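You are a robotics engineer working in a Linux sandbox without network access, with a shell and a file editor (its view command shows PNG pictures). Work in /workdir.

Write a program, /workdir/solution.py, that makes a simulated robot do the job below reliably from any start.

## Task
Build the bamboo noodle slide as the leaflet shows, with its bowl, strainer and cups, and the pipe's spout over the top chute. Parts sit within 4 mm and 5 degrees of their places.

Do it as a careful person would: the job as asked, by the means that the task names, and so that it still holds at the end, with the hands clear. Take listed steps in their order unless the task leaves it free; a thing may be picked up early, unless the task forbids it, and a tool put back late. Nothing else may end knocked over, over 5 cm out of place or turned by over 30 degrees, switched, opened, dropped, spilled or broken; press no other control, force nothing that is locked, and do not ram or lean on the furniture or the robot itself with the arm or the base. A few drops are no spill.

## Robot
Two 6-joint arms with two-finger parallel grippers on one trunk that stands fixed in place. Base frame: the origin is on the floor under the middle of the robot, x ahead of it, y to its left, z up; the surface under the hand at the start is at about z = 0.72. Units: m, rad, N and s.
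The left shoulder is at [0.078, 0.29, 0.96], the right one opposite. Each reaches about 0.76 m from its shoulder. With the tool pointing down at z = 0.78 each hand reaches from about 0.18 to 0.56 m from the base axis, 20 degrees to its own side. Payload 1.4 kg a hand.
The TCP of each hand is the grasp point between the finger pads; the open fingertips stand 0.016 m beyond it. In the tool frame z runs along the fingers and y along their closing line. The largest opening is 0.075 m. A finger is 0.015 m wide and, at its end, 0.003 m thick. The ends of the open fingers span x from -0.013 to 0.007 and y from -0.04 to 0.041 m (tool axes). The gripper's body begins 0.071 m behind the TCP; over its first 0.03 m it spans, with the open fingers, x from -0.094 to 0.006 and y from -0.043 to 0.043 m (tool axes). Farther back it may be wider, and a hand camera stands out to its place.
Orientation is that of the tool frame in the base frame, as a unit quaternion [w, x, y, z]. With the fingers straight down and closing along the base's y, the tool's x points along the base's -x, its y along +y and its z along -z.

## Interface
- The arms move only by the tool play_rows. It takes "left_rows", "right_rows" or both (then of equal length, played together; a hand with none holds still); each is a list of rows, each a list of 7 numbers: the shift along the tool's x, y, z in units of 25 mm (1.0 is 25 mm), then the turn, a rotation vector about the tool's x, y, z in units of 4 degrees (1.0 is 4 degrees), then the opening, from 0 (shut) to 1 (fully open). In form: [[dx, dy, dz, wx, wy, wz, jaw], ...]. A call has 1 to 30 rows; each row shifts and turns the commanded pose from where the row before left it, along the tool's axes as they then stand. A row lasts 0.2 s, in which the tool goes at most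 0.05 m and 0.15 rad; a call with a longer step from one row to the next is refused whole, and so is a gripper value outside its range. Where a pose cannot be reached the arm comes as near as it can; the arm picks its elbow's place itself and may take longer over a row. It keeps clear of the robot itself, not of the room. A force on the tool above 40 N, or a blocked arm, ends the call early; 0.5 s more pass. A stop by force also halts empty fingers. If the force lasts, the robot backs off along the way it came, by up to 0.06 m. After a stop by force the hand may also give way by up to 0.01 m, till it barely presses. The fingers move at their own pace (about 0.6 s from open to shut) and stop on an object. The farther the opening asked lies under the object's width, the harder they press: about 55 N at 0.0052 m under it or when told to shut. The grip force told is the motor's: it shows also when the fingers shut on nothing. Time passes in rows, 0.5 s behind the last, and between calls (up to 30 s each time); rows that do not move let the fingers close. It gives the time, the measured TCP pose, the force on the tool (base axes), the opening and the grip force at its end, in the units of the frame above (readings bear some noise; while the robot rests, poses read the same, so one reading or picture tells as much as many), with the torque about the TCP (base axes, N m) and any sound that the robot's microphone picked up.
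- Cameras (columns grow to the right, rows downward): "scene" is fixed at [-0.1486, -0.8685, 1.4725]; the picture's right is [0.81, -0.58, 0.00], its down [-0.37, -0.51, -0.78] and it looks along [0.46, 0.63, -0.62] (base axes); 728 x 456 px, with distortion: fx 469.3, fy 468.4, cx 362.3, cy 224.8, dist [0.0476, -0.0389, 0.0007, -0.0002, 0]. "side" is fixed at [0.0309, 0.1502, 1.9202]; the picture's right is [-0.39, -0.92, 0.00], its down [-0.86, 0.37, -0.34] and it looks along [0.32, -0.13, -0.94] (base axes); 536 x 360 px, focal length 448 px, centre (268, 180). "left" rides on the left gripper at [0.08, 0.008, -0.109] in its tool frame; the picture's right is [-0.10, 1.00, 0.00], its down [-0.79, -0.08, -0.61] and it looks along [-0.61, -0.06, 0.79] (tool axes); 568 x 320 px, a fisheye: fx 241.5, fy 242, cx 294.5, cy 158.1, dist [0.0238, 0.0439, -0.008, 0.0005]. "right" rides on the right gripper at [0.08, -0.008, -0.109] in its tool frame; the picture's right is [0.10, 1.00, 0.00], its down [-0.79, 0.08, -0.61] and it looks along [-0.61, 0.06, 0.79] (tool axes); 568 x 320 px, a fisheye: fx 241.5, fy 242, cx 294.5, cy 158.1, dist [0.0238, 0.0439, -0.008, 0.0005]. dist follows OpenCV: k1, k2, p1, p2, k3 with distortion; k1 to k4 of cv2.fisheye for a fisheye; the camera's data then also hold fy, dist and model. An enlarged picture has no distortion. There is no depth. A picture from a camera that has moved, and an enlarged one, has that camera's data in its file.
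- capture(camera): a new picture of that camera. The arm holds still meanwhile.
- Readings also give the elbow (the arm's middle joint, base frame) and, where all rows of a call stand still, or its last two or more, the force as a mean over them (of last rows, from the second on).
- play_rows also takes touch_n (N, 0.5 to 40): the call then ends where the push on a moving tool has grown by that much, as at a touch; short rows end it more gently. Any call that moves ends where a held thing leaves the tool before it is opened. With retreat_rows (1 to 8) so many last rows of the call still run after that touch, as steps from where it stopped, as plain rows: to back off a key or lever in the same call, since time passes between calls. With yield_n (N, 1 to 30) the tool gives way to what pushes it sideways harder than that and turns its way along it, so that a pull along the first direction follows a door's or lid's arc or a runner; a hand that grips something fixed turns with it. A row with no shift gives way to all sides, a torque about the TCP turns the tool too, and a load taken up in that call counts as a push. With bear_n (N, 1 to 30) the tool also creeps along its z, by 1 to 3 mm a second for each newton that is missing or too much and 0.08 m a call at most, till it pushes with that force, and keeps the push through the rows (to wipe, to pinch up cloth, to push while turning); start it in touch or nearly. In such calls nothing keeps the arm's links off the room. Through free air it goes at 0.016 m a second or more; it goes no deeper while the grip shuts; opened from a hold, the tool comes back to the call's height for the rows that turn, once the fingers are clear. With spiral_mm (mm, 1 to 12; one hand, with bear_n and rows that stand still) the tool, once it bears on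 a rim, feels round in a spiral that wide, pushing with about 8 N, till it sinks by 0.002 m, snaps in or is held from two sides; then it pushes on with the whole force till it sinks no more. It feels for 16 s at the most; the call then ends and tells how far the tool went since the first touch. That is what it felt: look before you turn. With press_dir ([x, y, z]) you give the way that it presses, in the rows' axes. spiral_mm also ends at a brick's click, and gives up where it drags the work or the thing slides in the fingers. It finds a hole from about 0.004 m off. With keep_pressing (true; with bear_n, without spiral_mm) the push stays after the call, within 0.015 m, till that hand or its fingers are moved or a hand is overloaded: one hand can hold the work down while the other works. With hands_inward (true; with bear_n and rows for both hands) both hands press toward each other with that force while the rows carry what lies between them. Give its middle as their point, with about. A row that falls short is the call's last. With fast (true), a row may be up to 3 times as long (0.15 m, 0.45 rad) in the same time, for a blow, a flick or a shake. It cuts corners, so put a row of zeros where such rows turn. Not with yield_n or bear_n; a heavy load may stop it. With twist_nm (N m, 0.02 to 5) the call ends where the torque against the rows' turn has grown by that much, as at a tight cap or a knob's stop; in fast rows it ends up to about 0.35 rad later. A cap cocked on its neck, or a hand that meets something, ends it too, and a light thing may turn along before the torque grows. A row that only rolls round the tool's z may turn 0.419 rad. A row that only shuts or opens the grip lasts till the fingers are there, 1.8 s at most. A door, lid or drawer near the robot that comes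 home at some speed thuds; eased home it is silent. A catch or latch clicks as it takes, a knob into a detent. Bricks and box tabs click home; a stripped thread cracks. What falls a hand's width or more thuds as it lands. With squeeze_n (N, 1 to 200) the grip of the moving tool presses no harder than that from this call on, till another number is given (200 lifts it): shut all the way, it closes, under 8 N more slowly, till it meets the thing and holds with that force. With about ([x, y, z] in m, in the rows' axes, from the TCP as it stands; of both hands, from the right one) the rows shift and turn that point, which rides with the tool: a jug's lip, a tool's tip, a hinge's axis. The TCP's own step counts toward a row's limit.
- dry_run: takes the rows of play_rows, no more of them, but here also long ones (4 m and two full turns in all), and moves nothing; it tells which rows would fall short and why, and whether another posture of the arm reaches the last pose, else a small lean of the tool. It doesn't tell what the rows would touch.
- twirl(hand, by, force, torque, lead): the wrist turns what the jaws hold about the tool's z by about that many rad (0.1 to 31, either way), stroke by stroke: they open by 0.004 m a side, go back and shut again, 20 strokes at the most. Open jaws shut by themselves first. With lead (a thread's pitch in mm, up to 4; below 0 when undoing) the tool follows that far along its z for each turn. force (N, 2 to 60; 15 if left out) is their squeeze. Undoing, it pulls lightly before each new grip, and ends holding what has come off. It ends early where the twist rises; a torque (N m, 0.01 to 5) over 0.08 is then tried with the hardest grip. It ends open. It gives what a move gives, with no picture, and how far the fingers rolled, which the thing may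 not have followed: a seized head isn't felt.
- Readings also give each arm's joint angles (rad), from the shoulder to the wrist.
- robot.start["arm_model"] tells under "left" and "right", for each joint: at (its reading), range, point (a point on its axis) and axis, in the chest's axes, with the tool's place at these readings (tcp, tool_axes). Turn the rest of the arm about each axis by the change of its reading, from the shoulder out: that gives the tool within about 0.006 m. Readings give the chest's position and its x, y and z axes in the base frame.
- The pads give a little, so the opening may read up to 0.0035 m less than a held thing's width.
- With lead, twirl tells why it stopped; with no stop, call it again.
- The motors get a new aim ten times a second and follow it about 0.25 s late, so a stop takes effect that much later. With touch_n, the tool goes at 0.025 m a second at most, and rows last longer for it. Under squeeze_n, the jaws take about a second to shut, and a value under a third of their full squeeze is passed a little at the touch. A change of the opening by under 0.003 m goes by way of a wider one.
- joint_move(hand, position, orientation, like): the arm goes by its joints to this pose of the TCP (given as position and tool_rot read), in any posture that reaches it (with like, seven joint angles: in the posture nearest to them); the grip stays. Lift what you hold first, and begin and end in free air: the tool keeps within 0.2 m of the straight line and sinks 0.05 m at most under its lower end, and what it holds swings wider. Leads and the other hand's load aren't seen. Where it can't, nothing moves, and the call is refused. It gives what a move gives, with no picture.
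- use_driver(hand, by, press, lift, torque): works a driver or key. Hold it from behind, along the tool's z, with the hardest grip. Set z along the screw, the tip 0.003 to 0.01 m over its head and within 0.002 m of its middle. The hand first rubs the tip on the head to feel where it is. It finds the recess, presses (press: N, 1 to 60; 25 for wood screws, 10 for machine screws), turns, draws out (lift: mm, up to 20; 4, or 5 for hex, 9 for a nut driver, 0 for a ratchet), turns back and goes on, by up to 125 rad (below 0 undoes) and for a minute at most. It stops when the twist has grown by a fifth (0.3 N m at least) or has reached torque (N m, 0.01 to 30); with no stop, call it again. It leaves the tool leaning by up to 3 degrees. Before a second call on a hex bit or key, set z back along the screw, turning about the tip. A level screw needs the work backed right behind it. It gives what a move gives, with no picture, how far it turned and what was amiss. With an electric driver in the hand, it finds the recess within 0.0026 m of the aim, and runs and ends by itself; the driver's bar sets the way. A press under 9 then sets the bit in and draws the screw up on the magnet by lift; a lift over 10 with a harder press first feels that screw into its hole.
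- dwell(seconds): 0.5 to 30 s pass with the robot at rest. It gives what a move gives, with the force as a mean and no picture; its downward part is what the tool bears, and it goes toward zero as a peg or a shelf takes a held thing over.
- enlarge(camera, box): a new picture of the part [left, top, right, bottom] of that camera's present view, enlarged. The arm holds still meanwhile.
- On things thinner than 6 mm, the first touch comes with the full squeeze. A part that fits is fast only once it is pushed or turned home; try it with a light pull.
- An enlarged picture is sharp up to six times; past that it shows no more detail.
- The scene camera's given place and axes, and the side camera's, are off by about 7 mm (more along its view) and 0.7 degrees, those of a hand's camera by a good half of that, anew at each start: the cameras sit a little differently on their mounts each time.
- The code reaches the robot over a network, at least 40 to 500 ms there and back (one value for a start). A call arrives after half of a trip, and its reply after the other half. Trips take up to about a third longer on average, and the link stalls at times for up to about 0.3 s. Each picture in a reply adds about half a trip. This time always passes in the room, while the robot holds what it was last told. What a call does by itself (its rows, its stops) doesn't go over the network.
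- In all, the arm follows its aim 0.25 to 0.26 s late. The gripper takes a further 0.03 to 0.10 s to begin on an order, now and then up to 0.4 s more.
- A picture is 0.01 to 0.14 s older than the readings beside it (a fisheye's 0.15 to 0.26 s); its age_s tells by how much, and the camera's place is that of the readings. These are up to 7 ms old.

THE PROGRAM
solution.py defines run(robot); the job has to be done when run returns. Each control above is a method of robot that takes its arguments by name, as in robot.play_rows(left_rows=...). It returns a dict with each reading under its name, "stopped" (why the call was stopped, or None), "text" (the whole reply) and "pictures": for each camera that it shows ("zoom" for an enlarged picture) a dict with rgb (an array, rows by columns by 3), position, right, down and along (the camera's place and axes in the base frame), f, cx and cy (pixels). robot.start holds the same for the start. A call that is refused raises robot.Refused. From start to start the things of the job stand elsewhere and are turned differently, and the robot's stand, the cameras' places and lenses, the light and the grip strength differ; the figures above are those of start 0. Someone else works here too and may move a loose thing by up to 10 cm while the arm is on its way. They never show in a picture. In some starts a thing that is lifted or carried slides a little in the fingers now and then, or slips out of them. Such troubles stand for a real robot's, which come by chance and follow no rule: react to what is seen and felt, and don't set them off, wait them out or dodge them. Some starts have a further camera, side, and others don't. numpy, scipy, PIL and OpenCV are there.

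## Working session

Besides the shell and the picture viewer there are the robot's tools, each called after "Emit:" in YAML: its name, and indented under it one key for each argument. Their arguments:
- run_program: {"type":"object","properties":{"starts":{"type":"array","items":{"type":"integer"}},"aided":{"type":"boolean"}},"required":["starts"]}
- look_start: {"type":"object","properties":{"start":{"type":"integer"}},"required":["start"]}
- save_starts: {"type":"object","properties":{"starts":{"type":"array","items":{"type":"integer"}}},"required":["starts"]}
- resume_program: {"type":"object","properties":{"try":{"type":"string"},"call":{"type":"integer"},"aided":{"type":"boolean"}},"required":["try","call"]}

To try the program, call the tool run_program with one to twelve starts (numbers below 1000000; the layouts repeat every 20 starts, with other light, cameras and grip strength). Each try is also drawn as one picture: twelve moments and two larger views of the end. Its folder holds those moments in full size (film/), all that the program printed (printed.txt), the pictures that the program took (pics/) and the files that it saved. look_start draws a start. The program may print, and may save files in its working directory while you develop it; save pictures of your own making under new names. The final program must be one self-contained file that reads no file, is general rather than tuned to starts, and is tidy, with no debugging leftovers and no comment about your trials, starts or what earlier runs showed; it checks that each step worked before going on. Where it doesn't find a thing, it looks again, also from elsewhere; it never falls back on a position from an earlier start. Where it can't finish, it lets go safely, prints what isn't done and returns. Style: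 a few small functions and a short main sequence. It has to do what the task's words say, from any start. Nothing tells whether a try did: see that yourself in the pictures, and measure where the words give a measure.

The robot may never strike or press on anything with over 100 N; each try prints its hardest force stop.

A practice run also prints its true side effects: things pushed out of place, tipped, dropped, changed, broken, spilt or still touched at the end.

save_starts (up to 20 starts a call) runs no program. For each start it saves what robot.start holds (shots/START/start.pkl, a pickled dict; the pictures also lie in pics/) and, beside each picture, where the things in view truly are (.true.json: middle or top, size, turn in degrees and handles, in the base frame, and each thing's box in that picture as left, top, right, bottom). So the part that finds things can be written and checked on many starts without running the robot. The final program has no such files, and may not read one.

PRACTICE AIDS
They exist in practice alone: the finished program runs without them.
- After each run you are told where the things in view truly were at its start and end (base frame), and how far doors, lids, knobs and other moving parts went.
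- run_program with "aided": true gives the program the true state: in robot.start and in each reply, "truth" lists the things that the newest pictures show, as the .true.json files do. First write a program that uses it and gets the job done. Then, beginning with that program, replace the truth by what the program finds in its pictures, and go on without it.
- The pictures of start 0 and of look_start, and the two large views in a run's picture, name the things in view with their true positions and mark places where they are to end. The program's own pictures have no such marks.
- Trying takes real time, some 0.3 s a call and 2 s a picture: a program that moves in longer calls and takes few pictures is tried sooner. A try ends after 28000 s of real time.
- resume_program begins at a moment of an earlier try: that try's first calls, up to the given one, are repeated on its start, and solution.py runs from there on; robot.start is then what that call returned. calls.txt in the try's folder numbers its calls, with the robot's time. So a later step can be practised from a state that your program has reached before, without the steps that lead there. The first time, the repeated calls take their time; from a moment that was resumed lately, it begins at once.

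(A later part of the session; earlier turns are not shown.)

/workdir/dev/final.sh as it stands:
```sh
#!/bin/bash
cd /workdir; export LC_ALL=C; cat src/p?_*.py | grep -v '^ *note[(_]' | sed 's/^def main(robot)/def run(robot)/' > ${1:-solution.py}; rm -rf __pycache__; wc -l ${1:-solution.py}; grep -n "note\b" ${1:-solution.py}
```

```bash
cd /workdir; sed -n 1011,1500p solution.py
```

```text
def park(bench, arm, floor=TABLE):
    if np.abs(arm.joints() - PARKED).max() > 0.15:
        travel(bench, arm, PARKED, floor)


# ---------------------------------------------------------------- finding things

TABLE_SPAN = (0.15, -0.82), (0.84, 0.68)
UPRIGHT = np.eye(4)
# How well a thing is known when it has just been found; one that has fallen may rest on something.
ROUGH, ASKEW = spread_of(4, 1, 0.4, 3), spread_of(4, 3, 3, 3)


def resting_ways(kind):
    """The ways a thing may rest on a level surface, the usual one first."""
    if kind == "cup":
        return [UPRIGHT, shift(-0.025, 0, 0.0211) @ turn(1, np.radians(84.5))]
    if kind == "chute":
        return [UPRIGHT, *(shift(z=0.023) @ turn(0, np.radians([81, -81])) @ inv(CHUTE_AXIS))]
    if kind in LENGTHS:
        lying = shift(-LENGTHS[kind] / 2000, 0, 0.012) @ turn(1, np.pi / 2)
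        return [UPRIGHT, *(lying @ turn(2, np.radians([83, -83] if kind == "pipe" else [0])))]
    return [UPRIGHT]


def lies(pose):
    return pose[..., 2, 2] < 0.7


@functools.cache
def template(kind, way, bearing, elevation):
    """Points on and beside a thing's edges, and their tones against the table's, from one direction."""
    solid = Solid(MESHES[kind], resting_ways(kind)[way])
    middle = apply(solid.pose, solid.mesh.centre).mean(0)
    pose = shift(*middle) @ turn(2, bearing) @ turn(1, -np.pi / 2 - elevation) @ shift(z=-0.7)
    half = int(norm(apply(solid.pose, solid.mesh.centre) - middle, axis=1).max() / 0.0012) + 16
    view = View({"rgb": np.zeros((2 * half, 2 * half, 3)), "f": 560, "cx": half, "cy": half}, pose)
    sketch, dice = Sketch(view, [solid]), np.random.default_rng(0)
    points = apply(solid.pose, dice.choice(sketch.edges(0)[0], 160)) + dice.normal(0, 0.004, (160, 2)) @ pose[:3, :2].T
    return points, sample(tones(blurred(sketch.colour[sketch.faces], 2)), view.project(points)) - tones(GREY)


def table_grid(step, span=TABLE_SPAN):
    (x0, y0), (x1, y1) = span
    cells = np.mgrid[x0:x1:step, y0:y1:step].reshape(2, -1).T
    return np.c_[cells, np.full(len(cells), TABLE)]


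class Scan:
    """A view made ready for searching: its tones against the table's, where neither the robot nor a known thing is."""

    def __init__(self, view, known=(), on_decks=False):
        self.view, sketch = view, Sketch(view, known)
        hidden = (sketch.faces >= 0) & ~(sketch.flat[sketch.faces] & on_decks)
        hidden = cv2.dilate(hidden.astype(np.uint8), np.ones((3, 3)))
        cells = table_grid(0.02, ((0.28, -0.6), (0.7, 0.5)))
        pixels = view.project(cells)
        shown = view.shows(pixels) & (sample(hidden, pixels) == 0)
        shown = shown if shown.sum() > 10 else np.ones(len(cells), bool)
        distance = np.percentile(norm(cells[shown] - view.pose[:3, 3], axis=1), 25)
        image = tones(blurred(view.picture["rgb"], max(0.6, 0.002 * view.focal[0] / distance)))
        table = sample(image, pixels[shown])
        image -= np.median(table[table[:, 2] >= np.median(table[:, 2])], 0)
        usable = view.shows(np.stack(np.indices(hidden.shape)[::-1], -1)) & (hidden == 0)
        self.image = np.dstack([image, usable]).astype(np.float32)

    def match(self, kind, way, poses, count):
        """How much of the thing would show at each pose, and how alike the picture is there (at most 1)."""
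        eye = apply(inv(poses), self.view.pose[None, :3, 3])[:, 0]
        bins = np.round([np.arctan2(eye[:, 1], eye[:, 0]) * 8 / np.pi % 16, np.arcsin(unit(eye)[:, 2]) * 12 / np.pi])
        if kind in ROUND and way == 0:
            poses, bins[0] = poses @ turn(2, np.arctan2(eye[:, 1], eye[:, 0])), 0
        keys, frames = (bins[0] % 16 * 8 + np.clip(bins[1], 1, 6)).astype(int), inv(self.view.pose) @ poses
        near = self.view.shows(self.view.pixels(frames[:, :3, 3]), -20)
        shown, alike = np.zeros((2, len(poses)))
        for key in np.unique(keys[near]):
            points, expected = (a[:count] for a in template(kind, way, key // 8 * np.pi / 8, key % 8 * np.pi / 12))
            batch = np.flatnonzero(near & (keys == key))
            for k in np.array_split(batch, len(batch) // 20000 + 1):
                found = sample(self.image, self.view.pixels(apply(frames[k], points).astype(np.float32)))
                weight, a, b = found[..., 3:], expected + 0 * found[..., :3], found[..., :3]
                for tone in a, b:
                    tone -= (tone * weight).sum(1, keepdims=True) / (weight.sum(1, keepdims=True) + 1e-6) * [0.4, 0.4, 0.9]
                shown[k] = weight.mean((1, 2))
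                alike[k] = 2 * (weight * a * b).sum((1, 2)) / ((weight * (a * a + b * b)).sum((1, 2)) + 1e-6)
        return shown ** 3, alike


def resemblance(scans, kind, way, poses, count=160):
    shown, alike = np.stack([scan.match(kind, way, poses, count) for scan in scans], 1)
    return (shown * alike).sum(0) / (shown.sum(0) + 0.3)


def grounded(bench, poses):
    """Sets frames down on the table, or on the base or the holder where one is under them."""
    poses = poses.copy()
    poses[:, 2, 3] = TABLE
    for thing in bench.known():
        if thing.kind in DECKS:
            length, width, height = np.divide(DECKS[thing.kind], 1000)
            on = (np.abs(apply(inv(thing.pose), poses[:, :3, 3])[:, :2]) < (length / 2, width / 2)).all(1)
            poses[on, 2, 3] += height
    return poses


def table_top(scans):
    """The area in which the views show mostly the table's plain tone or glare, and a margin for what things hide of it."""
    cells = table_grid(0.02)
    found = np.array([sample(scan.image, scan.view.project(cells)) for scan in scans])
    plain = (norm(found[..., :2], axis=-1) < 0.13) | (found[..., 2] > 0.08)
    seen, plain = found[..., 3].sum(0), (found[..., 3] * plain).sum(0)
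    area = ((seen > 0.9) & (plain > 0.7 * seen)).reshape(len(np.unique(cells[:, 0])), -1)
    return Delaunay(cells[binary_dilation(binary_opening(area, np.ones((3, 3))), iterations=5).ravel(), :2])


def span_for(bench, kind):
    """The part of the table to search: the base is ahead, the leaflet behind that, and the holder under the longer posts."""
    posts = [post.pose[:2, 3] for post in bench.known("yellow") + bench.known("blue")]
    if kind == "holder" and posts:
        return np.median(posts, 0) + [[-0.07], [0.07]]
    if kind == "leaflet":
        return bench.base.pose[:2, 3] + [(0.14, -0.3), (0.36, 0.3)]
    return ((0.25, -0.45), (0.78, 0.35)) if kind == "base" else TABLE_SPAN


def candidates(bench, scans, kind, way=0, area=None):
    """The likeliest places of a thing that rests in this way, within an area if one is given, as (resemblance, pose)."""
    slim = way == 0 and kind in (*ROUND, "pipe")
    step = 0.006 if slim else 0.014 if kind in ("base", "leaflet") else 0.012 if kind == "cup" else 0.009
    cells = table_grid(step, span_for(bench, kind))
    poses = grounded(bench, shift(*(cells[area.find_simplex(cells[:, :2]) >= 0] if area else cells).T))
    if slim and kind in LENGTHS and not bench.known("holder"):
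        poses = np.r_[poses, shift(z=DECKS["holder"][2] / 1000) @ poses]
    if kind == "leaflet":
        poses = (poses[:, None] @ turn(2, np.radians(np.arange(-115, -64, 5)))).reshape(-1, 4, 4)
    elif not slim:
        middles = poses[:, :3, 3] + [0, 0, 0.04 if (kind, way) == ("chute", 0) else 0.012]
        found = np.array([sample(scan.image, scan.view.project(middles)) for scan in scans])
        coloured = (found[..., 3] * (norm(found[..., :2], axis=-1) > 0.1)).sum(0) > 0.55 * found[..., 3].sum(0)
        poses = (poses[coloured | (kind in ("cup", "holder")), None] @ turn(2, np.arange(40) * np.pi / 20)).reshape(-1, 4, 4)
    for count, keep in (max(16, 600000 // (len(poses) + 5000)), len(poses) // 25 + 200), (120, 300):
        poses = poses[np.argsort(-resemblance(scans, kind, way, poses, count))[:keep]]
    results = []
    while len(poses) and len(results) < 8:
        results.append(polished(bench, scans, kind, way, poses[0], step))
        turned = 0 if slim else norm(poses[:, :3, 0] - poses[0, :3, 0], axis=1)
        poses = poses[norm(poses[:, :3, 3] - poses[0, :3, 3], axis=1) + 0.02 * turned > 0.03]
    return sorted(results, key=lambda result: -result[0])


def polished(bench, scans, kind, way, pose, step):
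    """The best resemblance and pose near a rough one."""
    for size in 0.6, 0.6, 0.35, 0.2:
        poses = pose @ frame(np.r_[[np.zeros(6)], bench.dice.normal(0, size, (60, 6)) * [step, step, 0, 0, 0, 0.12]])
        scores = resemblance(scans, kind, way, poses)
        pose = poses[scores.argmax()]
    return scores.max(), pose @ resting_ways(kind)[way]


def evidence(views, solid, others):
    """The share of a solid's edges that the views show where it is thought to be; NaN if it is in none of them."""
    found, seen, spread = 0, 0, np.diag(spread_of(3, 3, 1, 3) ** 2)
    for view in views:
        if view.shows(view.project(apply(solid.pose, solid.mesh.cloud(0.03)))).any():
            points, normals, steps = Sketch(view, [solid, *others]).edges(0)
            if len(points) >= 14:
                T = inv(view.pose) @ solid.pose @ shift(*points.mean(0))
                found += len(points) * Outline(view, T, spread, points - points.mean(0), normals, steps).fit()[0]
                seen += len(points)
    return found / seen if seen else np.nan


def with_spout_found(bench, views, pose):
    """The pipe's frame, turned to where its spout shows best."""
    poses = pose @ turn(2, np.arange(30) * np.pi / 15)
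    views = [*views, *(bench.picture(name, apply(poses, MESHES["spout"].centre).reshape(-1, 3)) for name in bench.fixed)]
    return poses[np.nan_to_num([evidence(views, Solid(MESHES["spout"], pose), bench.known()) for pose in poses]).argmax()]


def spout_turn(bench, view, pipe, degrees):
    """How far a view shows the spout turned from where it is thought to be, give or take so much; and the weight of that."""
    points, normals, steps = bench.sketch(view, [pipe]).edges(0, 2000)
    top, spread, out = shift(z=0.22), np.diag(spread_of(0.7, 0.7, 0.2, degrees) ** 2), norm(points[:, :2], axis=1) > 0.014
    if out.sum() < 20:
        return 0, 0
    outline = Outline(view, inv(view.pose) @ pipe.pose @ top, spread, points[out] - top[:3, 3], normals[out], steps[out])
    share, change, H, _ = outline.fit()
    return change[5], (share > GONE) * share * (1 / inv(inv(spread) + H)[5, 5] - 1 / spread[5, 5])


def find_spout(bench, pipe):
    """Measures the pipe's turn, which only its spout tells, in the cameras that show that. Gives whether they did."""
    box, views = apply(pipe.pose, list(itertools.product((-0.04, 0.08), (-0.05, 0.05), (0.16, 0.25)))), []
    for name in bench.cameras:
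        if (norm(bench.sketch(bench.view(name), [pipe]).edges(0)[0][:, :2], axis=1) > 0.014).sum() > 3:
            views.append(bench.picture(name, box))
            bench.learn(name, views[-1], [pipe])
    for degrees in 10, 4, 3:
        turns, weights = np.transpose([(0, 1), *(spout_turn(bench, view, pipe, degrees) for view in views)])
        pipe.offset = pipe.offset @ turn(2, np.average(turns, weights=weights))
    return weights.sum() > np.radians(1.5) ** -2


def turned_round(bench, views, thing):
    """Whether the views show a lying cane the other way round than it was thought to be; it is then put so."""
    if thing.kind not in LENGTHS or not lies(thing.pose):
        return False
    poses = thing.pose, thing.pose @ shift(z=LENGTHS[thing.kind] / 1000 + 0.012) @ turn(1, np.pi)
    others = [other for other in bench.known() if other is not thing]
    this, that = (evidence(views, Solid(thing.mesh, pose), others) for pose in poses)
    if that > this:
        thing.put(poses[1], ROUGH)
    return that > this


def close_evidence(bench, solid):
    """The best share of a solid's edges that a close-up shows; NaN if no camera shows it."""
    others = [thing for thing in bench.known() if thing is not solid]
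    return np.fmax.reduce([np.nan, *(evidence([view], solid, others) for view in bench.close_ups(solid).values())])


def sightings(bench, views, kind, area):
    """Poses at which the views seem to show such a thing, the plain ones first: on the table, then on the base or the holder."""
    for on_decks in False, True:
        scans, doubtful = [Scan(view, bench.known(), on_decks) for view in views], []
        for way in range(len(resting_ways(kind))):
            for score, pose in candidates(bench, scans, kind, way, area):
                share = evidence(views, Solid(MESHES[kind], pose), bench.known()) if score > 0.2 else 0
                if share > FOUND and score + share > 1.05:
                    yield pose
                elif share > (0.2 if kind == "leaflet" else FOUND):
                    doubtful.append((score + share - 0.1 * (way > 0), pose))
        yield from (pose for _, pose in sorted(doubtful, key=lambda one: -one[0]))


def seek(bench, views, thing, effort):
    """Looks for a lost thing, the more widely and readily the greater the effort. Close-ups decide where a moved thing is."""
    best, place, first = np.interp(effort, (0, 3), (0.53, FOUND)), None, thing.anchor is None
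    for pose in sightings(bench, views, thing.kind, bench.table if effort < 3 else None):
        pose = with_spout_found(bench, views, pose) if thing.kind == "pipe" else pose
        share = np.nan if first else close_evidence(bench, Solid(thing.mesh, pose))
        if share > best or (np.isnan(share) and place is None):
            best, place = np.fmax(share, best), pose
        if share > SURE or first:
            break
    if place is not None:
        thing.put(place, ASKEW if lies(place) and not first else ROUGH)
        thing.lost = False
        if lies(place):
            turned_round(bench, [*views, *bench.close_ups(thing).values()], thing)


# ---------------------------------------------------------------- taking stock

def viewpoint(bench, arm, points, worth, floor, taken=()):
    """Joint angles from which the hand's camera shows the most of some points, unlike those already taken."""
    q = bench.dice.uniform((-0.9, -0.5, 0.7, -0.1, 0.9, -1.9), (1.3, 1.1, 2.2, 0.9, 2.25, 1.9), (2500, 6))
    q[:, 3] = np.pi - q[:, 1:4].sum(1)
    q = q[arm.slack(q) > 0.08]
    field = bench.view(arm.hand)
    field.blockers = [Solid(arm.mesh, arm.pose), arm.limbs()[-1]]
    sketch, cameras = Sketch(field, []), arm.base() @ forward(arm.hand, q) @ inv(arm.pose) @ field.pose
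    seen = apply(inv(cameras), points)
    pixels = field.pixels(seen)
    shown = (field.shows(pixels, 20) & (sketch.face_at(pixels) < 0)) * np.minimum(0.3 / norm(seen, axis=-1), 1)
    score = shown @ worth / worth.sum()
    for other in taken:
        score *= np.minimum(norm((q - other) * [1.5, 1.5, 1.5, 1, 1, 0.5], axis=1), 1.2)
    order = np.argsort(-score)[:400]
    order = order[Room(bench, floor=floor).clearance(arm, q[order], arm.gap).min(1) > 0.03]
    if not len(order):
        raise Setback(f"the {arm.hand} arm has no free place to look from")
    return q[order[0]], shown[order[0]]


def find_base(bench, name, view):
    """Looks for the base in one camera's view."""
    for _, pose in candidates(bench, [Scan(view)], "base"):
        bench.base.put(pose, spread_of(25, 0, 0, 4))
        if bench.learn(name, view, [bench.base]).get(bench.base, 0) > FOUND:
            bench.base.lost = False
            return


def glance(bench):
    """A view from each camera, fitted to the base, which is sought first if it is not where it was."""
    views = {name: bench.picture(name) for name in (*bench.fixed, *bench.arms)}
    for hand, arm in bench.arms.items():
        bench.learn(hand, views[hand], [arm])
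    bench.base.lost = bench.base.lost or evidence(views.values(), bench.base, bench.known()[1:]) < GONE
    for name, view in views.items():
        if bench.base.lost:
            find_base(bench, name, view)
    for name, view in views.items():
        bench.learn(name, view, bench.known("base"))
    return list(views.values())


def survey(bench):
    """Shows the table to each hand's camera from a few places, which also tells the arms' errors."""
    views, cells = [], table_grid(0.05, ((0.2, -0.7), (0.72, 0.56)))
    points = np.r_[cells, cloud_of(bench.known("base"), 0.06)]
    worth = np.r_[np.ones(len(cells)), np.full(len(points) - len(cells), 0.8)]
    for hand, arm in bench.arms.items():
        taken = [PARKED]
        for _ in range(4):
            q, shown = viewpoint(bench, arm, points, worth, ABOVE_ALL, taken)
            travel(bench, arm, q, ABOVE_ALL)
            views.append(bench.picture(hand))
            if bench.base.lost:
                find_base(bench, hand, views[-1])
            else:
                bench.learn(hand, views[-1], [bench.base])
            taken.append(q)
            worth[:len(cells)] *= 1 - 0.9 * shown[:len(cells)]
        park(bench, arm, ABOVE_ALL)
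    return views


def missing(bench, views, thing):
    """Whether neither the views nor close-ups show a part where it was. Out of sight, it stays as it was thought to be."""
    if thing.lost and any(norm(other.pose[:3, 3] - thing.pose[:3, 3]) < 0.02 for other in bench.known(thing.kind)):
        return True
    share = evidence(views, thing, [other for other in bench.known() if other is not thing])
    if np.isnan(share) or share > (FOUND if thing.lost else GONE):
        return thing.lost and np.isnan(share)
    share = close_evidence(bench, thing)
    return not share > FOUND


def take_stock(bench, covered=()):
    """Makes sure of where everything is. What is missing is sought from here, then with the arms parked, then from all round."""
    for effort in range(2 if bench.table is None else 0, 4):
        for arm in bench.arms.values() if effort else ():
            park(bench, arm, ABOVE_ALL)
        views = glance(bench)
        if effort > 1:
            views += survey(bench)
        if bench.base.lost:
            continue
        bench.table = bench.table or table_top([Scan(view) for view in views])
        for thing in bench.things:
            if thing.kind in WIDTHS and thing not in covered and (thing.carrier or not thing.lost):
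                thing.lost = missing(bench, views, thing)
        for thing in bench.things:
            if thing.lost and (effort or (thing.kind in WIDTHS and not thing.carrier)):
                seek(bench, views, thing, effort)
        points = cloud_of(bench.known(), 0.015)
        bench.safe = bench.safe or Delaunay(points[points[:, 2] < TABLE + 0.008, :2])
        if not any(thing.lost for thing in bench.things if thing.kind in WIDTHS or effort == 2):
            return
    if bench.base.lost:
        raise Setback("the base is not in sight")


# ---------------------------------------------------------------- choosing a hand and a grasp

WIDTHS = {"cup": 0.052, "bowl": 0.005, "strainer": 0.010, "chute": 0.046, "wall": 0.006, "foot": 0.031,
          **dict.fromkeys(LENGTHS, 0.024)}
OPENINGS = {hold: max(width + 0.015, 0.024) for hold, width in WIDTHS.items()}
# Ranges of where along a part it is pinched and how deep between the pads (mm), and of the tool's tilt and roll (degrees).
PINCHES = {"cup": [(47, 47), (-3, -3), (-60, 30), (0, 0)], "bowl": [(35, 35), (3, 3), (-60, 30), (-8, -8)],
           "strainer": [(30, 30), (8, 10.5), (-60, 30), (-4, -4)], "chute": [(-100, 60), (-7, 1), (-60, 30), (-19, 19)],
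           "wall": [(-90, 50), (0, 0), (-55, 40), (22, 36)], "foot": [(-100, 60), (4, 12), (-110, 110), (-25, 25)],
           **{kind: [(max(top - 110, 32), top - 7), (2, 12), (-90, 45), (0, 0)] for kind, top in LENGTHS.items()}}
LYING_PINCHES = {**PINCHES, "cup": [(25, 47), (-3, 6), (-110, 110), (0, 0)], "wall": [(-90, 50), (0, 0), (-55, 40), (22, 46)],
                 **{kind: [(12, top - 7), (6, 14), (-110, 110), (0, 0)] for kind, top in LENGTHS.items()}}
WALLS = {"bowl": 45.3, "strainer": 44.8}
BACK_OFF, LIFT = 0.065, 0.04
SPINS = turn(2, np.arange(24) * np.pi / 12)
# Costs of moves.
EASY, FAIR, HARD, HOPELESS = 2.2, 6, 10, 25
Move = collections.namedtuple("Move", "cost arm thing hold grasp goal")


def cheapest(moves):
    return min(moves, key=lambda move: move.cost, default=Move(np.inf, *[None] * 5))


def hands_and_holds(bench, thing):
    """A part is held in the way of its kind. A chute may also be pinched by one wall; a fallen one so or by a foot."""
    holds = [thing.kind] if thing.kind != "chute" else ["wall", "foot"] if lies(thing.pose) else ["chute", "wall"]
    return itertools.product(bench.arms.values(), holds)


@functools.cache
def surface_of(kind):
    return tree_of(MESHES[kind].cloud(0.002))


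@functools.cache
def open_hand(hold):
    """Balls that fill the hand, opened for this hold, and its camera."""
    return np.concatenate([hand_balls(round(OPENINGS[hold] * 1000)), *(balls for link, balls in LIMB_BALLS if link == 5)])


def pinches(kind, hold, ranges, shares):
    """Tool frames in a part's frame, each from five numbers between 0 and 1, and how awkward each is."""
    low, high = np.transpose(ranges[hold])
    place, depth, tilt, roll = (low + shares[:, :4] * (high - low)).T
    yaw = np.pi * (np.round(shares[:, 4] * 3) if kind in ("chute", *WALLS) else 2 * shares[:, 4])
    costs = (tilt / 110) ** 2 + np.maximum(depth - 4, 0) / 12 + (kind == "chute") * ((place + 20) / 70) ** 2
    if hold == "wall":
        # The inner finger lies along a chord of the trough, from the rim to the fingertip.
        side, chord = np.where(shares[:, 4] < 0.5, -1, 1), np.radians(roll)
        point = CHUTE_AXIS @ shift(place / 1000) @ turn(0, -side * chord) @ shift(0, side * (0.0115 + 0.0095 * np.cos(chord)))
        depth = 16 - 19 * np.sin(chord)
        costs += 1 + np.abs(roll - 27) / 12
    elif hold == "foot":
        point = shift(np.where(place < -20, *CHUTE_FEET) / 1000, 0, 0.009) @ turn(0, np.pi) @ turn(2, np.radians(90 + roll))
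        costs += 1 + (roll / 25) ** 2
    elif hold == "chute":
        # From the side, the fingers have to reach past the far rim, and to meet that first.
        farther = shift(0, -roll * np.abs(roll) / 460e3, -np.abs(roll) / 4.4e3)
        point = CHUTE_AXIS @ shift(place / 1000) @ turn(0, np.radians(roll)) @ farther
        costs += (roll / 18) ** 2 + (depth + 7) / 12
    else:
        point = shift(0, WALLS.get(kind, 0) / 1000, place / 1000) @ turn(0, np.radians(roll))
    if kind in LENGTHS:
        # A cane is best held well below its top, and so that the hand's camera does not see it end on.
        costs += np.maximum(place + 8 - 0.9 * LENGTHS[kind], 0) / 12 + 1.2 * np.exp(-((tilt + 36) / 12) ** 2)
    frames = point @ turn(2, yaw) @ turn(0, np.pi) @ turn(1, np.radians(tilt)) @ shift(0.002 - depth / 5000, 0, -depth / 1000)
    balls = open_hand(hold)
    gaps = surface_of(kind).query(apply(frames, balls[:, :3]), distance_upper_bound=0.045)[0] - balls[:, 3]
    clear = (gaps > 0.003 + 0.04 * norm(balls[:, :3], axis=1)).all(1)
    if kind == "pipe":
        shut = hand_balls(round(WIDTHS[kind] * 1000))
        gaps = surface_of("spout").query(apply(frames, shut[:, :3]), distance_upper_bound=0.045)[0] - shut[:, 3]
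        clear &= (gaps > 0.006).all(1)
    return frames, np.where(clear, costs, np.inf)


def strain(comfort):
    return np.maximum(comfort, 0.25) ** -2 + 60 * np.maximum(0.25 - comfort, 0)


def turning_costs(kind, hold, grasps):
    """What it costs that grasps bring the hand near the table, with the part standing and with it lying."""
    balls = open_hand(hold)
    ways = np.array(resting_ways(kind))[:, None] @ (SPINS if kind in ROUND else SPINS[:1])
    heights = (ways[:, :, None, 2:3] @ grasps)[..., 0, :] @ np.c_[balls[:, :3], np.ones(len(balls))].T - balls[:, 3]
    comfort = (heights / due_room(norm(balls[:, :3], axis=1))).min(-1).max(1)
    return strain(comfort[0]) + strain(comfort[1:].max(0))


def rate(room, arm, hold, poses, grasps):
    """For each pose of a part and each grasp: the cost of coming in, holding and lifting, and the tool's frame."""
    tools = poses[:, None, None] @ (SPINS if hold in ROUND else SPINS[:1])[:, None] @ grasps
    stages = tools, tools @ shift(z=-0.4 * BACK_OFF), tools @ shift(z=-BACK_OFF), shift(z=LIFT) @ tools
    q = np.array([arm.solve(stage) for stage in stages])
    slack = arm.slack(q).min(0)
    comfort = np.where(slack > 0.01, np.inf, -np.inf)
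    for stage, gaps in (0, OPENINGS), (1, OPENINGS), (2, OPENINGS), (3, WIDTHS), (0, WIDTHS):
        free = comfort > 0
        comfort[free] = np.minimum(comfort[free], room.comfort(arm, q[stage, free], gaps[hold]))
    costs = strain(comfort) + (0.12 / np.clip(slack, 0.01, 0.4)) ** 2
    return costs.min(1), np.take_along_axis(tools, costs.argmin(1)[:, None, :, None, None], 1)[:, 0]


def good_grasps(bench, room, arm, kind, hold, poses, many, turning=False):
    """Unlike grasps that suit a part at all these poses, and their costs: drawn by chance, then bettered step by step.

    With turning, they also serve to stand the part up."""
    def extra(frames):
        return turning_costs(kind, hold, frames) if turning else 0

    def judged(shares):
        frames, costs = pinches(kind, hold, LYING_PINCHES if lies(poses).all() and not turning else PINCHES, shares)
        clear = np.isfinite(costs)
        rated, tools = rate(room, arm, hold, poses, frames[clear])
        frames[clear], costs[clear] = inv(poses[0]) @ tools[0], costs[clear] + rated.sum(0)
        return frames, costs + extra(frames)

    count = 48 if many else 12
    drawn = 4 * count if kind in ROUND else 1500
    shares = np.clip(bench.dice.uniform(-0.1, 1.1, (drawn, 5)), 0, 1)
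    frames, costs = judged(shares)
    keep = np.argsort(costs * bench.dice.uniform(1, count / 8, drawn))[:count]
    for size in 0.12, 0.08, 0.05, 0.03:
        if EASY < costs[keep].min() < np.inf:
            steps = bench.dice.normal(0, size, (drawn // 6 // count + 3, count, 5))
            shares = np.clip([shares[keep], *(shares[keep] + steps)], 0, 1).reshape(-1, 5)
            frames, costs = judged(shares)
            keep = costs.reshape(-1, count).argmin(0) * count + np.arange(count)
    keep = keep[costs[keep] <= max(costs[keep].min(), HOPELESS)]
    return frames[keep], costs[keep] - extra(frames[keep])


def free_spots(bench, room, thing):
```

```bash
cd /workdir; sed -n 1501,1982p solution.py
```

```text
    """Poses on open parts of the table: upright, and lying too for a thing that lies."""
    spots = []
    for way in resting_ways(thing.kind)[:None if lies(thing.pose) else 1]:
        places = bench.dice.uniform(bench.safe.min_bound, bench.safe.max_bound, (3000, 2))
        poses = shift(*places.T, TABLE) @ turn(2, bench.dice.uniform(0, 2 * np.pi, 3000)) @ way
        points = apply(poses, thing.mesh.cloud(0.025))
        inside = (bench.safe.find_simplex(points[..., :2]) >= 0) | (points[..., 2] > TABLE + 0.02)
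        poses, points = poses[inside.all(1)], points[inside.all(1)]
        spots += list(poses[room.free(points).min(1) > 0.035][:40 if thing.kind in ROUND else 400])
    return np.reshape(spots, (-1, 4, 4))


def wariness(bench, arm, thing, count):
    """Extra costs for some grasps of a thing with which this hand has failed, so that it is tried in another way."""
    return bench.mishaps[arm, thing] * bench.dice.uniform(1, 1.6, count)


def legs(bench, room, thing, pose, spots):
    """For each spot, the easiest move of a thing between a pose and that spot."""
    moves, many, turned = [], lies(thing.pose) or thing.kind not in ROUND, lies(spots) != lies(pose)
    for (arm, hold), turning in itertools.product(hands_and_holds(bench, thing), np.unique(turned)):
        grasps, costs = good_grasps(bench, room, arm, thing.kind, hold, pose[None], many, turning)
        totals = np.full((len(spots), len(grasps)), np.inf)
        totals[turned == turning] = rate(room, arm, hold, spots[turned == turning], grasps)[0]
        totals += costs + wariness(bench, arm, thing, len(costs))
        moves.append([Move(total.min(), arm, thing, hold, grasps[total.argmin()], spot) for total, spot in zip(totals, spots)])
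    return [cheapest(options) for options in zip(*moves)]


def direct_move(bench, thing, goal):
    room, moves = Room(bench, [thing]), []
    for arm, hold in hands_and_holds(bench, thing):
        grasps, costs = good_grasps(bench, room, arm, thing.kind, hold, np.array([thing.pose, goal]), lies(thing.pose))
        costs += wariness(bench, arm, thing, len(costs))
        moves += [Move(cost, arm, thing, hold, grasp, None) for grasp, cost in zip(grasps, costs)]
    return cheapest(moves)


def staging_move(bench, thing, goal):
    """The easiest move of a thing to a spot from which it can go on to its goal. Its cost is that of the later moves too.

    Failing that, the spot is one that both hands reach better, or one where a lying thing lies otherwise."""
    room, moves = Room(bench, [thing]), []
    spots = free_spots(bench, room, thing)
    for first, second in zip(*(legs(bench, room, thing, pose, spots) for pose in (thing.pose, goal))):
        before, after = (norm(pose[:2, 3] - (0.3, 0)) for pose in (thing.pose, first.goal))
        guess = 20 * after + (FAIR if after < before - 0.1 else 2 * FAIR if lies(thing.pose) else np.inf)
        moves.append(first._replace(cost=first.cost + 2 + min(second.cost, guess)))
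    return cheapest(moves)


def taking_cost(bench, thing, without=()):
    room = Room(bench, [thing, *without])
    return min(good_grasps(bench, room, arm, thing.kind, hold, thing.pose[None], True)[1].min()
               for arm, hold in hands_and_holds(bench, thing))


def clearing_move(bench, thing, loose):
    """A move that takes a loose neighbour out of the way, if such make a thing hard to take."""
    def distance(pose):
        return norm(pose[..., :2, 3] - thing.pose[:2, 3], axis=-1)

    near = [other for other in loose if 0 < distance(other.pose) < 0.15]
    if taking_cost(bench, thing) < max(FAIR, taking_cost(bench, thing, near) + 2):
        return None
    for other in sorted(near, key=lambda other: min(taking_cost(bench, thing, [other]), HOPELESS) + 20 * distance(other.pose)):
        room = Room(bench, [other])
        spots = free_spots(bench, room, other)
        move = cheapest(legs(bench, room, other, other.pose, spots[distance(spots) > 0.17]))
        if move.cost < FAIR:
            return move


def best_move(bench, things, goal, loose):
    """The next move towards getting one of some things to a goal: straight there, to a spot, or of a thing that is in the way."""
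    move = cheapest(direct_move(bench, thing, goal) for thing in things)
    if move.cost > FAIR:
        move = cheapest([move, *(staging_move(bench, thing, goal) for thing in things)])
    if move.cost > HARD:
        move = next(filter(None, (clearing_move(bench, thing, loose) for thing in things)), move)
    return move


# ---------------------------------------------------------------- picking and placing

# How far a part sinks into its seat from where it may first touch it, and how far aside it may then be.
DEPTHS = {"cup": 0.005, "bowl": 0.005, "strainer": 0.008, "chute": 0.0115, **dict.fromkeys(LENGTHS, 0.016)}
AIMS = {"cup": 0.0014, "bowl": 0.0012, "strainer": 0.0015, "chute": 0.002, **dict.fromkeys(LENGTHS, 0.002)}
# How much farther the hand is sent, to press it home; the strainer is let go just above the bowl's rim.
PRESSES = {"cup": 0.002, "bowl": 0.002, "strainer": -0.002, "chute": 0.001, **dict.fromkeys(LENGTHS, 0.003)}
# From this high it settles by itself when it is let go.
SETTLES = collections.defaultdict(lambda: 0.003, strainer=0.011, chute=0.006)
IN_HAND = {hold: np.r_[np.full(3, 0.002), np.radians([5, 4, 8] if width < 0.02 else [2, 3, 3])] for hold, width in WIDTHS.items()}
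NUDGE = spread_of(1, 0, 0, 0.25)
EMPTY = 0.0015


def misfit(thing, goal):
    """A thing's shift and turn from a goal; a round thing's turn about its own axis does not count."""
    off = inv(goal) @ thing.pose
    return unframe(off @ turn(2, -yaw_of(off)) if thing.kind in ROUND else off)


def aside(thing, goal):
    """How far a thing's feet are beside their places."""
    feet = np.outer(CHUTE_FEET if thing.kind == "chute" else [0], X) / 1000
    return norm((apply(thing.pose, feet) - apply(goal, feet))[:, :2], axis=1).max()


def sits(thing, goal, high=0.003):
    """Whether a thing is in its place, and all the way down."""
    off, points = misfit(thing, goal), thing.mesh.cloud(0.01)
    raised = (apply(frame(off), points) - points)[:, 2].max()
    return aside(thing, goal) < 0.004 and norm(off[3:]) < np.radians(3.5) and raised < high


def look(bench, arm, thing, landmarks=(), sure=lambda: True):
    """Learns from the hand's camera, and from others unless that makes sure. Gives how well the thing and a landmark show."""
    def shown(shares):
        return min(shares[thing], max((shares[landmark] for landmark in landmarks), default=1))

    things = [*landmarks, thing]
    shares = bench.study({arm.hand: bench.picture(arm.hand)}, things)
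    if shown(shares) < FOUND or not sure():
        closer = bench.study(bench.close_ups(thing, arm.hand), things)
        shares = {one: max(shares[one], closer[one]) for one in things}
    if thing.kind == "pipe":
        find_spout(bench, thing)
    return shown(shares)


def sight(bench, arm, thing, least):
    """Finds a part that is to be taken where it was, or else plainly and close by in the hand's camera."""
    if lies(thing.pose) and turned_round(bench, [bench.picture(arm.hand)], thing):
        raise Setback(f"the {thing.kind} lies the other way round")
    if look(bench, arm, thing) < least:
        thing.loosen(spread_of(10, 0, 0, 5))
        thing.lost = bench.study({arm.hand: bench.picture(arm.hand)}, [thing])[thing] < 0.5
    if thing.lost:
        raise Setback(f"the {thing.kind} is not where it was")


def ways_held(bench, arm):
    """How the part may sit in the tool's frame, and how unlikely that is: as before, as taken, or slid in some way."""
    kind, held = arm.held.kind, inv(arm.pose) @ arm.held.pose
    yield held, 0
    yield arm.taken @ turn(2, yaw_of(inv(arm.taken) @ held) * (kind in ROUND)), 0
    for way in 0.008, 0.016, 0.024:
        yield shift(*-way * arm.pose[2, :3] * [1, 0, 1]) @ held, 0.04
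    axis, length = (CHUTE_AXIS[:3, 0], 250) if kind == "chute" else (Z, LENGTHS.get(kind, 0))
    for way in np.outer(np.arange(9, 0.4 * length, 9), [1, -1]).ravel():
        yield held @ shift(*way / 1000 * axis), 0.06
    for slide in bench.dice.normal(0, [2, 1, 2, 1, 2.5, 1], (30, 6)):
        yield frame(slide * IN_HAND[arm.hold]) @ held, 0.03 + 0.012 * norm(slide)


def find_in_hand(bench, arm, landmarks=()):
    """Finds how the part sits between the fingers, where it may have slid."""
    thing, tries = arm.held, []
    views = {arm.hand: bench.picture(arm.hand), **bench.close_ups(thing, arm.hand)}
    shares = bench.study(views, landmarks) if landmarks else {}
    for held, doubt in ways_held(bench, arm):
        with bench.belief.supposing():
            thing.put(arm.pose @ held, IN_HAND[arm.hold], arm)
            found = [share for name, view in views.items() for share in bench.learn(name, view, [thing]).values()]
        tries.append((np.mean(found or 0) - doubt, held))
        if len(tries) >= 5 and max(score for score, _ in tries) > 0.55:
            break
    thing.put(arm.pose @ max(tries, key=lambda one: one[0])[1], IN_HAND[arm.hold], arm)
    if min(bench.study(views, [thing])[thing], max(shares.values(), default=1)) < (FOUND if landmarks else GONE):
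        raise Setback(f"the {thing.kind} or the base does not show where it should be")
    if thing.kind == "pipe":
        find_spout(bench, thing)


def pick(bench, arm, thing, hold, grasp):
    arm.reset(arm.command)
    arm.hold = hold
    arm.opening, width = OPENINGS[arm.hold], WIDTHS[arm.hold]
    travel(bench, arm, arm.solve(thing.pose @ grasp @ shift(z=-BACK_OFF)))
    for tries in range(4):
        sight(bench, arm, thing, GONE if tries else FOUND)
        near = thing.pose @ grasp @ shift(z=-0.028)
        if tries == 3 or (tries and norm((inv(near) @ arm.pose)[:2, 3]) < 0.003):
            break
        arm.run_up(near, -near[:3, 2])
    arm.glide(thing.pose @ grasp)
    arm.grip(0)
    if not 0.75 * width - 0.002 < arm.gap < width + 0.007:
        thing.lost = True
        raise Setback(f"the {thing.kind} was not caught")
    arm.held, arm.origin, arm.taken = thing, thing.pose, inv(arm.pose) @ thing.pose
    thing.put(thing.pose, IN_HAND[arm.hold], arm)
    arm.glide(shift(z=LIFT) @ arm.pose, 0.005)
    find_in_hand(bench, arm)


def tool_for(arm, goal, height):
    """The tool's frame that has the held part this high over a goal."""
    return shift(z=height) @ goal @ inv(arm.held.pose) @ arm.pose


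def carry(bench, arm, goals):
    """Takes the held part over the easiest of some goals, and gives that one. A round part's frame is turned to match it."""
    thing, grasp = arm.held, inv(arm.held.pose) @ arm.pose
    costs, tools = rate(Room(bench), arm, arm.hold, shift(z=0.006) @ goals, grasp[None])
    if not (costs < 2 * HOPELESS).any():
        raise Setback(f"the {thing.kind} sits badly in the hand")
    goal, tool = goals[costs.argmin()], tools[costs.argmin(), 0]
    thing.offset = thing.offset @ turn(2, -yaw_of(inv(goal) @ tool @ inv(grasp)))
    travel(bench, arm, arm.solve(tool_for(arm, goal, LIFT)))
    return goal


def withdraw(arm, opening, room):
    """Opens the fingers and draws the hand back, as far as the arm reaches and has room."""
    arm.grip(opening)
    poses = arm.pose @ shift(z=np.linspace(0, -BACK_OFF, 9))
    path = arm.solve(poses[1:])
    comfort = room.comfort(arm, np.r_[[arm.joints()], path[np.logical_and.accumulate(arm.slack(path) > -0.02)]], opening)
    steps = np.logical_and.accumulate(comfort[1:] > min(0.1, comfort[0] - 0.2)).sum()
    arm.glide(poses[steps], 0.008)


def release(bench, arm, goal, carrier=None):
    thing, arm.held = arm.held, None
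    thing.put(goal @ turn(2, yaw_of(inv(goal) @ thing.pose)), spread_of(2, 2, 2, 2), carrier)
    # What is let go is looked at next, even if the hand does not get all the way back.
    with contextlib.suppress(Setback):
        withdraw(arm, OPENINGS[arm.hold], Room(bench, [thing]))


def set_down(bench, arm, goals):
    """Puts the held part on the table, to be taken anew."""
    thing, goal = arm.held, carry(bench, arm, goals)
    with contextlib.suppress(Setback):
        find_in_hand(bench, arm)
    arm.run_up(tool_for(arm, goal, 0.014), Z)
    look(bench, arm, thing)
    arm.glide(tool_for(arm, goal, -0.003), 0.003)
    if thing.pose[2, 3] > goal[2, 3] + 0.008:
        raise Setback(f"the {thing.kind} does not come down to the table")
    release(bench, arm, goal)
    if look(bench, arm, thing) < GONE:
        thing.lost = True
        raise Setback(f"the {thing.kind} did not stay where it was put")


def aim(bench, arm, seat):
    """Holds the part just over its seat, by what the cameras show. Gives the shift that makes up for the arm's steady error."""
    thing, trim, sag = arm.held, np.eye(4), 0
    for tries in range(6):
        height = DEPTHS[seat.kind] + (0.008 if tries else 0.011)
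        arm.run_up(tool_for(arm, seat.pose @ trim, height + sag), Z)
        if look(bench, arm, thing, bench.landmarks()) < FOUND:
            find_in_hand(bench, arm, bench.landmarks())
        off = misfit(thing, seat.pose)
        trim[:2, 3], sag = np.clip(trim[:2, 3] - 0.4 * off[:2], -0.003, 0.003), np.clip(sag + 0.7 * (height - off[2]), 0, 0.008)
        if aside(thing, seat.pose) < AIMS[seat.kind] * (1 + tries / 6) and norm(off[3:]) < np.radians(1.5):
            break
    return trim


def stir(arm, goal, height):
    """Works a part that has caught on an edge into its seat: presses it down lightly and leads it round in circles."""
    angles, radii = np.arange(30) * np.pi / 4, 0.007 * np.sin(np.linspace(0.2, np.pi, 30))
    arm.follow(arm.reach(shift(radii * np.cos(angles), radii * np.sin(angles)) @ tool_for(arm, goal, height)), press=1.5)


def lower(bench, arm, seat, trim):
    """Sinks the part into its seat. Gives whether it is home."""
    thing, depth, press = arm.held, DEPTHS[seat.kind], PRESSES[seat.kind]

    def home():
        return sits(thing, seat.pose, SETTLES[seat.kind])

    first = max(depth - 0.008, -press) if press > 0 else -press
    arm.glide(tool_for(arm, seat.pose @ trim, first), 0.0025)
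    if press > 0 and misfit(thing, seat.pose)[2] > max(first + 0.003, 0.002):
        stir(arm, seat.pose, depth - 0.003)
    if misfit(thing, seat.pose)[2] > max(-press, 0) + 0.001:
        arm.glide(tool_for(arm, seat.pose, -press), 0.003)
    thing.loosen(IN_HAND[arm.hold] / 2)
    bench.base.loosen(NUDGE)
    look(bench, arm, thing, bench.landmarks(), sure=home)
    return home()


def insert(bench, arm, seat):
    """Puts the held part into its seat."""
    thing = arm.held
    carry(bench, arm, seat.pose[None])
    for _ in range(4):
        arm.reset(arm.command)
        bench.base.loosen(NUDGE)
        find_in_hand(bench, arm, bench.landmarks())
        if lower(bench, arm, seat, aim(bench, arm, seat)):
            break
        arm.glide(shift(z=DEPTHS[seat.kind] + 0.018 - misfit(thing, seat.pose)[2]) @ arm.pose, 0.004)
    else:
        raise Setback(f"the {seat.kind} does not go into its seat")
    release(bench, arm, seat.pose, bench.base)
    shown = look(bench, arm, thing, bench.landmarks(), sure=lambda: sits(thing, seat.pose, 0.002))
    if shown < FOUND or not sits(thing, seat.pose):
        raise Setback(f"the {seat.kind} does not sit right")
    seat.checked = True
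    if seat.kind in LENGTHS:
        thing.put(seat.pose @ turn(2, yaw_of(inv(seat.pose) @ thing.pose)), spread_of(0.3, 0.2, 0.2, 1), bench.base)


# ---------------------------------------------------------------- the job

class Seat:
    """Where a part belongs on the base; the cover is the seat of what rests on that part."""

    def __init__(self, bench, kind, name, offset, cover=None):
        self.bench, self.kind, self.name, self.offset, self.cover = bench, kind, name, offset, cover
        self.checked = False

    @property
    def pose(self):
        return self.bench.base.pose @ self.offset

    @property
    def thing(self):
        """The part that is in the seat, or nearly."""
        return next((thing for thing in self.bench.known(self.kind) if norm(misfit(thing, self.pose)[:3]) < 0.03), None)

    @property
    def filled(self):
        """Once a part has been checked from close by, later views from afar are allowed more error."""
        if self.bench.base.lost or self.thing is None:
            return False
        return sits(self.thing, self.pose, 0.005 if self.checked else 0.003)

    @property
    def covered(self):
        return self.cover is not None and self.cover.filled


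def leaflet_steps(bench):
    """The seats, in the leaflet's order."""
    deck = DECKS["base"][2]
    bowl = spot(RINGS["bowl"][0], deck)
    strainer = Seat(bench, "strainer", "the strainer", bowl @ shift(z=STRAINER_SEAT))
    seats = [Seat(bench, "cup", "a cup", spot(xy, deck)) for xy in RINGS["cup"]]
    seats += [Seat(bench, "bowl", "the bowl", bowl, strainer), strainer]
    for colour in "red", "yellow", "blue":
        a, b = np.array(SOCKETS[colour])
        offset = spot((a + b) / 2, deck + LENGTHS[colour]) @ turn(2, np.arctan2(*(b - a)[::-1])) @ spot((-np.mean(CHUTE_FEET), 0))
        chute = Seat(bench, "chute", f"the chute on the {colour} posts", offset)
        seats += [*(Seat(bench, colour, f"a {colour} post", spot(xy, deck), chute) for xy in (a, b)), chute]
    return [*seats, Seat(bench, "pipe", "the pipe", spot(SOCKETS["pipe"][0], deck))]


def fill(bench, seats, seat):
    """Takes a part to a seat, or makes a move that prepares for it."""
    placed = [other.thing for other in seats]
    loose = [thing for thing in bench.known() if thing.kind in WIDTHS and thing not in placed]
    things = [seat.thing] if seat.thing else [thing for thing in loose if thing.kind == seat.kind]
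    move = best_move(bench, things, shift(z=max(-2 * PRESSES[seat.kind], 0)) @ seat.pose, loose)
    if move.cost > HOPELESS:
        raise Setback(f"no hand can bring {seat.name}")
    for arm in bench.arms.values():
        if arm is not move.arm:
            park(bench, arm)
    try:
        pick(bench, move.arm, move.thing, move.hold, move.grasp)
        if move.goal is None:
            insert(bench, move.arm, seat)
        else:
            set_down(bench, move.arm, move.goal[None])
    except Setback:
        bench.mishaps[move.arm, move.thing] += 0.3 if move.thing.lost else 1
        raise


def empty_hands(bench):
    """Sets down what a hand still holds, and gives up what it has lost."""
    for arm in bench.arms.values():
        thing = arm.held
        if thing and arm.opening == 0:
            arm.grip(0)
        if thing and arm.gap > EMPTY:
            with contextlib.suppress(Setback):
                arm.glide(shift(z=0.025) @ arm.pose, 0.004)
            spots = free_spots(bench, Room(bench), thing)
            try:
                set_down(bench, arm, spots)
            finally:
                if arm.held:
                    set_down(bench, arm, arm.origin[None])
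        elif thing:
            arm.held, thing.lost = None, True
            thing.put(arm.origin, ROUGH)
        if arm.opening == 0:
            withdraw(arm, min(arm.gap + 0.018, FULL_GAP), Room(bench))


def check_spout(bench, pipe):
    """Measures the turn of the pipe in its seat, from closer by if need be. If the spout is not there, it is sought all round."""
    if find_spout(bench, pipe):
        return
    for arm in bench.arms.values():
        spout = apply(pipe.pose, MESHES["spout"].cloud(0.02))
        travel(bench, arm, viewpoint(bench, arm, spout, np.ones(len(spout)), ABOVE_ALL)[0], ABOVE_ALL)
        found = find_spout(bench, pipe)
        if not found:
            pipe.put(with_spout_found(bench, [bench.picture(arm.hand)], pipe.pose), NUDGE, bench.base)
            found = find_spout(bench, pipe)
        park(bench, arm, ABOVE_ALL)
        if found:
            return
    raise Setback("the spout's turn cannot be seen")


def inspect(bench, seats):
    """Looks the finished slide over, with the hands clear of it."""
    for arm in bench.arms.values():
        park(bench, arm)
    points, pipe = cloud_of([seat.thing for seat in seats], 0.03)[1:], seats[-1].thing
    things = {seat: seat.thing for seat in seats if not seat.covered}
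    for thing in things.values():
        thing.loosen(spread_of(1, 1, 0.7, 0.7))
    views = {name: bench.picture(name, points) for name in bench.cameras}
    bench.study(views, [*bench.landmarks(), *(thing for thing in things.values() if thing is not pipe)])
    for seat, thing in things.items():
        if not seat.filled:
            thing.loosen(spread_of(2, 2, 1.5, 1.5))
            bench.study(bench.close_ups(thing), [bench.base, thing])
        thing.lost = missing(bench, views.values(), thing)
    check_spout(bench, pipe)
    for seat, thing in things.items():
        if not seat.filled:
            raise Setback(f"{seat.name} is out of place")


def build(bench, seats):
    """Takes stock and works on the first empty seat, again and again. Gives whether the slide has passed its inspection."""
    moves, setbacks, seat = collections.Counter(), collections.Counter(), None
    while moves[seat] < 16 and setbacks[seat] < 7:
        try:
            empty_hands(bench)
            take_stock(bench, [seat.thing for seat in seats if seat.covered])
            seat = next((seat for seat in seats if not seat.filled), None)
            if seat is None:
                inspect(bench, seats)
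                return True
            moves[seat] += 1
            fill(bench, seats, seat)
        except Setback as reason:
            print("Setback:", reason)
            setbacks[seat] += 1
    return False


def raise_arms(bench):
    """Takes the hands up and out of the cameras' view of the table."""
    for arm in bench.arms.values():
        with contextlib.suppress(Setback):
            arm.travel([arm.joints() - [0, 0.25, 0, 0, 0, 0], PARKED])


def give_up(bench, seats):
    """Puts down what is held, takes the hands clear and tells what is not done."""
    for _ in range(3):
        with contextlib.suppress(Setback):
            empty_hands(bench)
            for arm in bench.arms.values():
                park(bench, arm)
    undone = [seat.name for seat in seats if not seat.filled]
    print("Not in place: " + ", ".join(undone) if undone else "All parts seem in place, but the last check did not confirm it.")


def run(robot):
    bench = Bench(robot)
    seats = leaflet_steps(bench)
    raise_arms(bench)
    if build(bench, seats):
        print("The slide is built.")
    else:
        give_up(bench, seats)
```

```bash
cd /workdir; ls src; grep -n "self.send(\[self.command\])" src/*.py; f=$(grep -l "self.send(\[self.command\])" src/*.py); tail -c 120 $f | cat -A | tail -4; printf '\n\n' >> $f; dev/final.sh; grep -n -B4 "^# -.* looking" solution.py; python -c "import solution; print('ok')"; rm -rf __pycache__; cp solution.py /tmp/final_022.py; cp -r src /tmp/src_022
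```

```text
p1_geom.py
p2_mesh.py
p3_shapes.py
p4_view.py
p5_belief.py
p6_arm.py
p7_bench.py
p8_route.py
p9_find.py
pa_survey.py
pb_plan.py
pc_hand.py
pd_job.py
src/p6_arm.py:196:        self.send([self.command])
 def grip(self, opening):$
        self.opening = float(np.clip(opening, 0, FULL_GAP))$
        self.send([self.command])$
1984 solution.py
794-        self.opening = float(np.clip(opening, 0, FULL_GAP))
795-        self.send([self.command])
796-
797-
798:# ---------------------------------------------------------------- looking
ok
```

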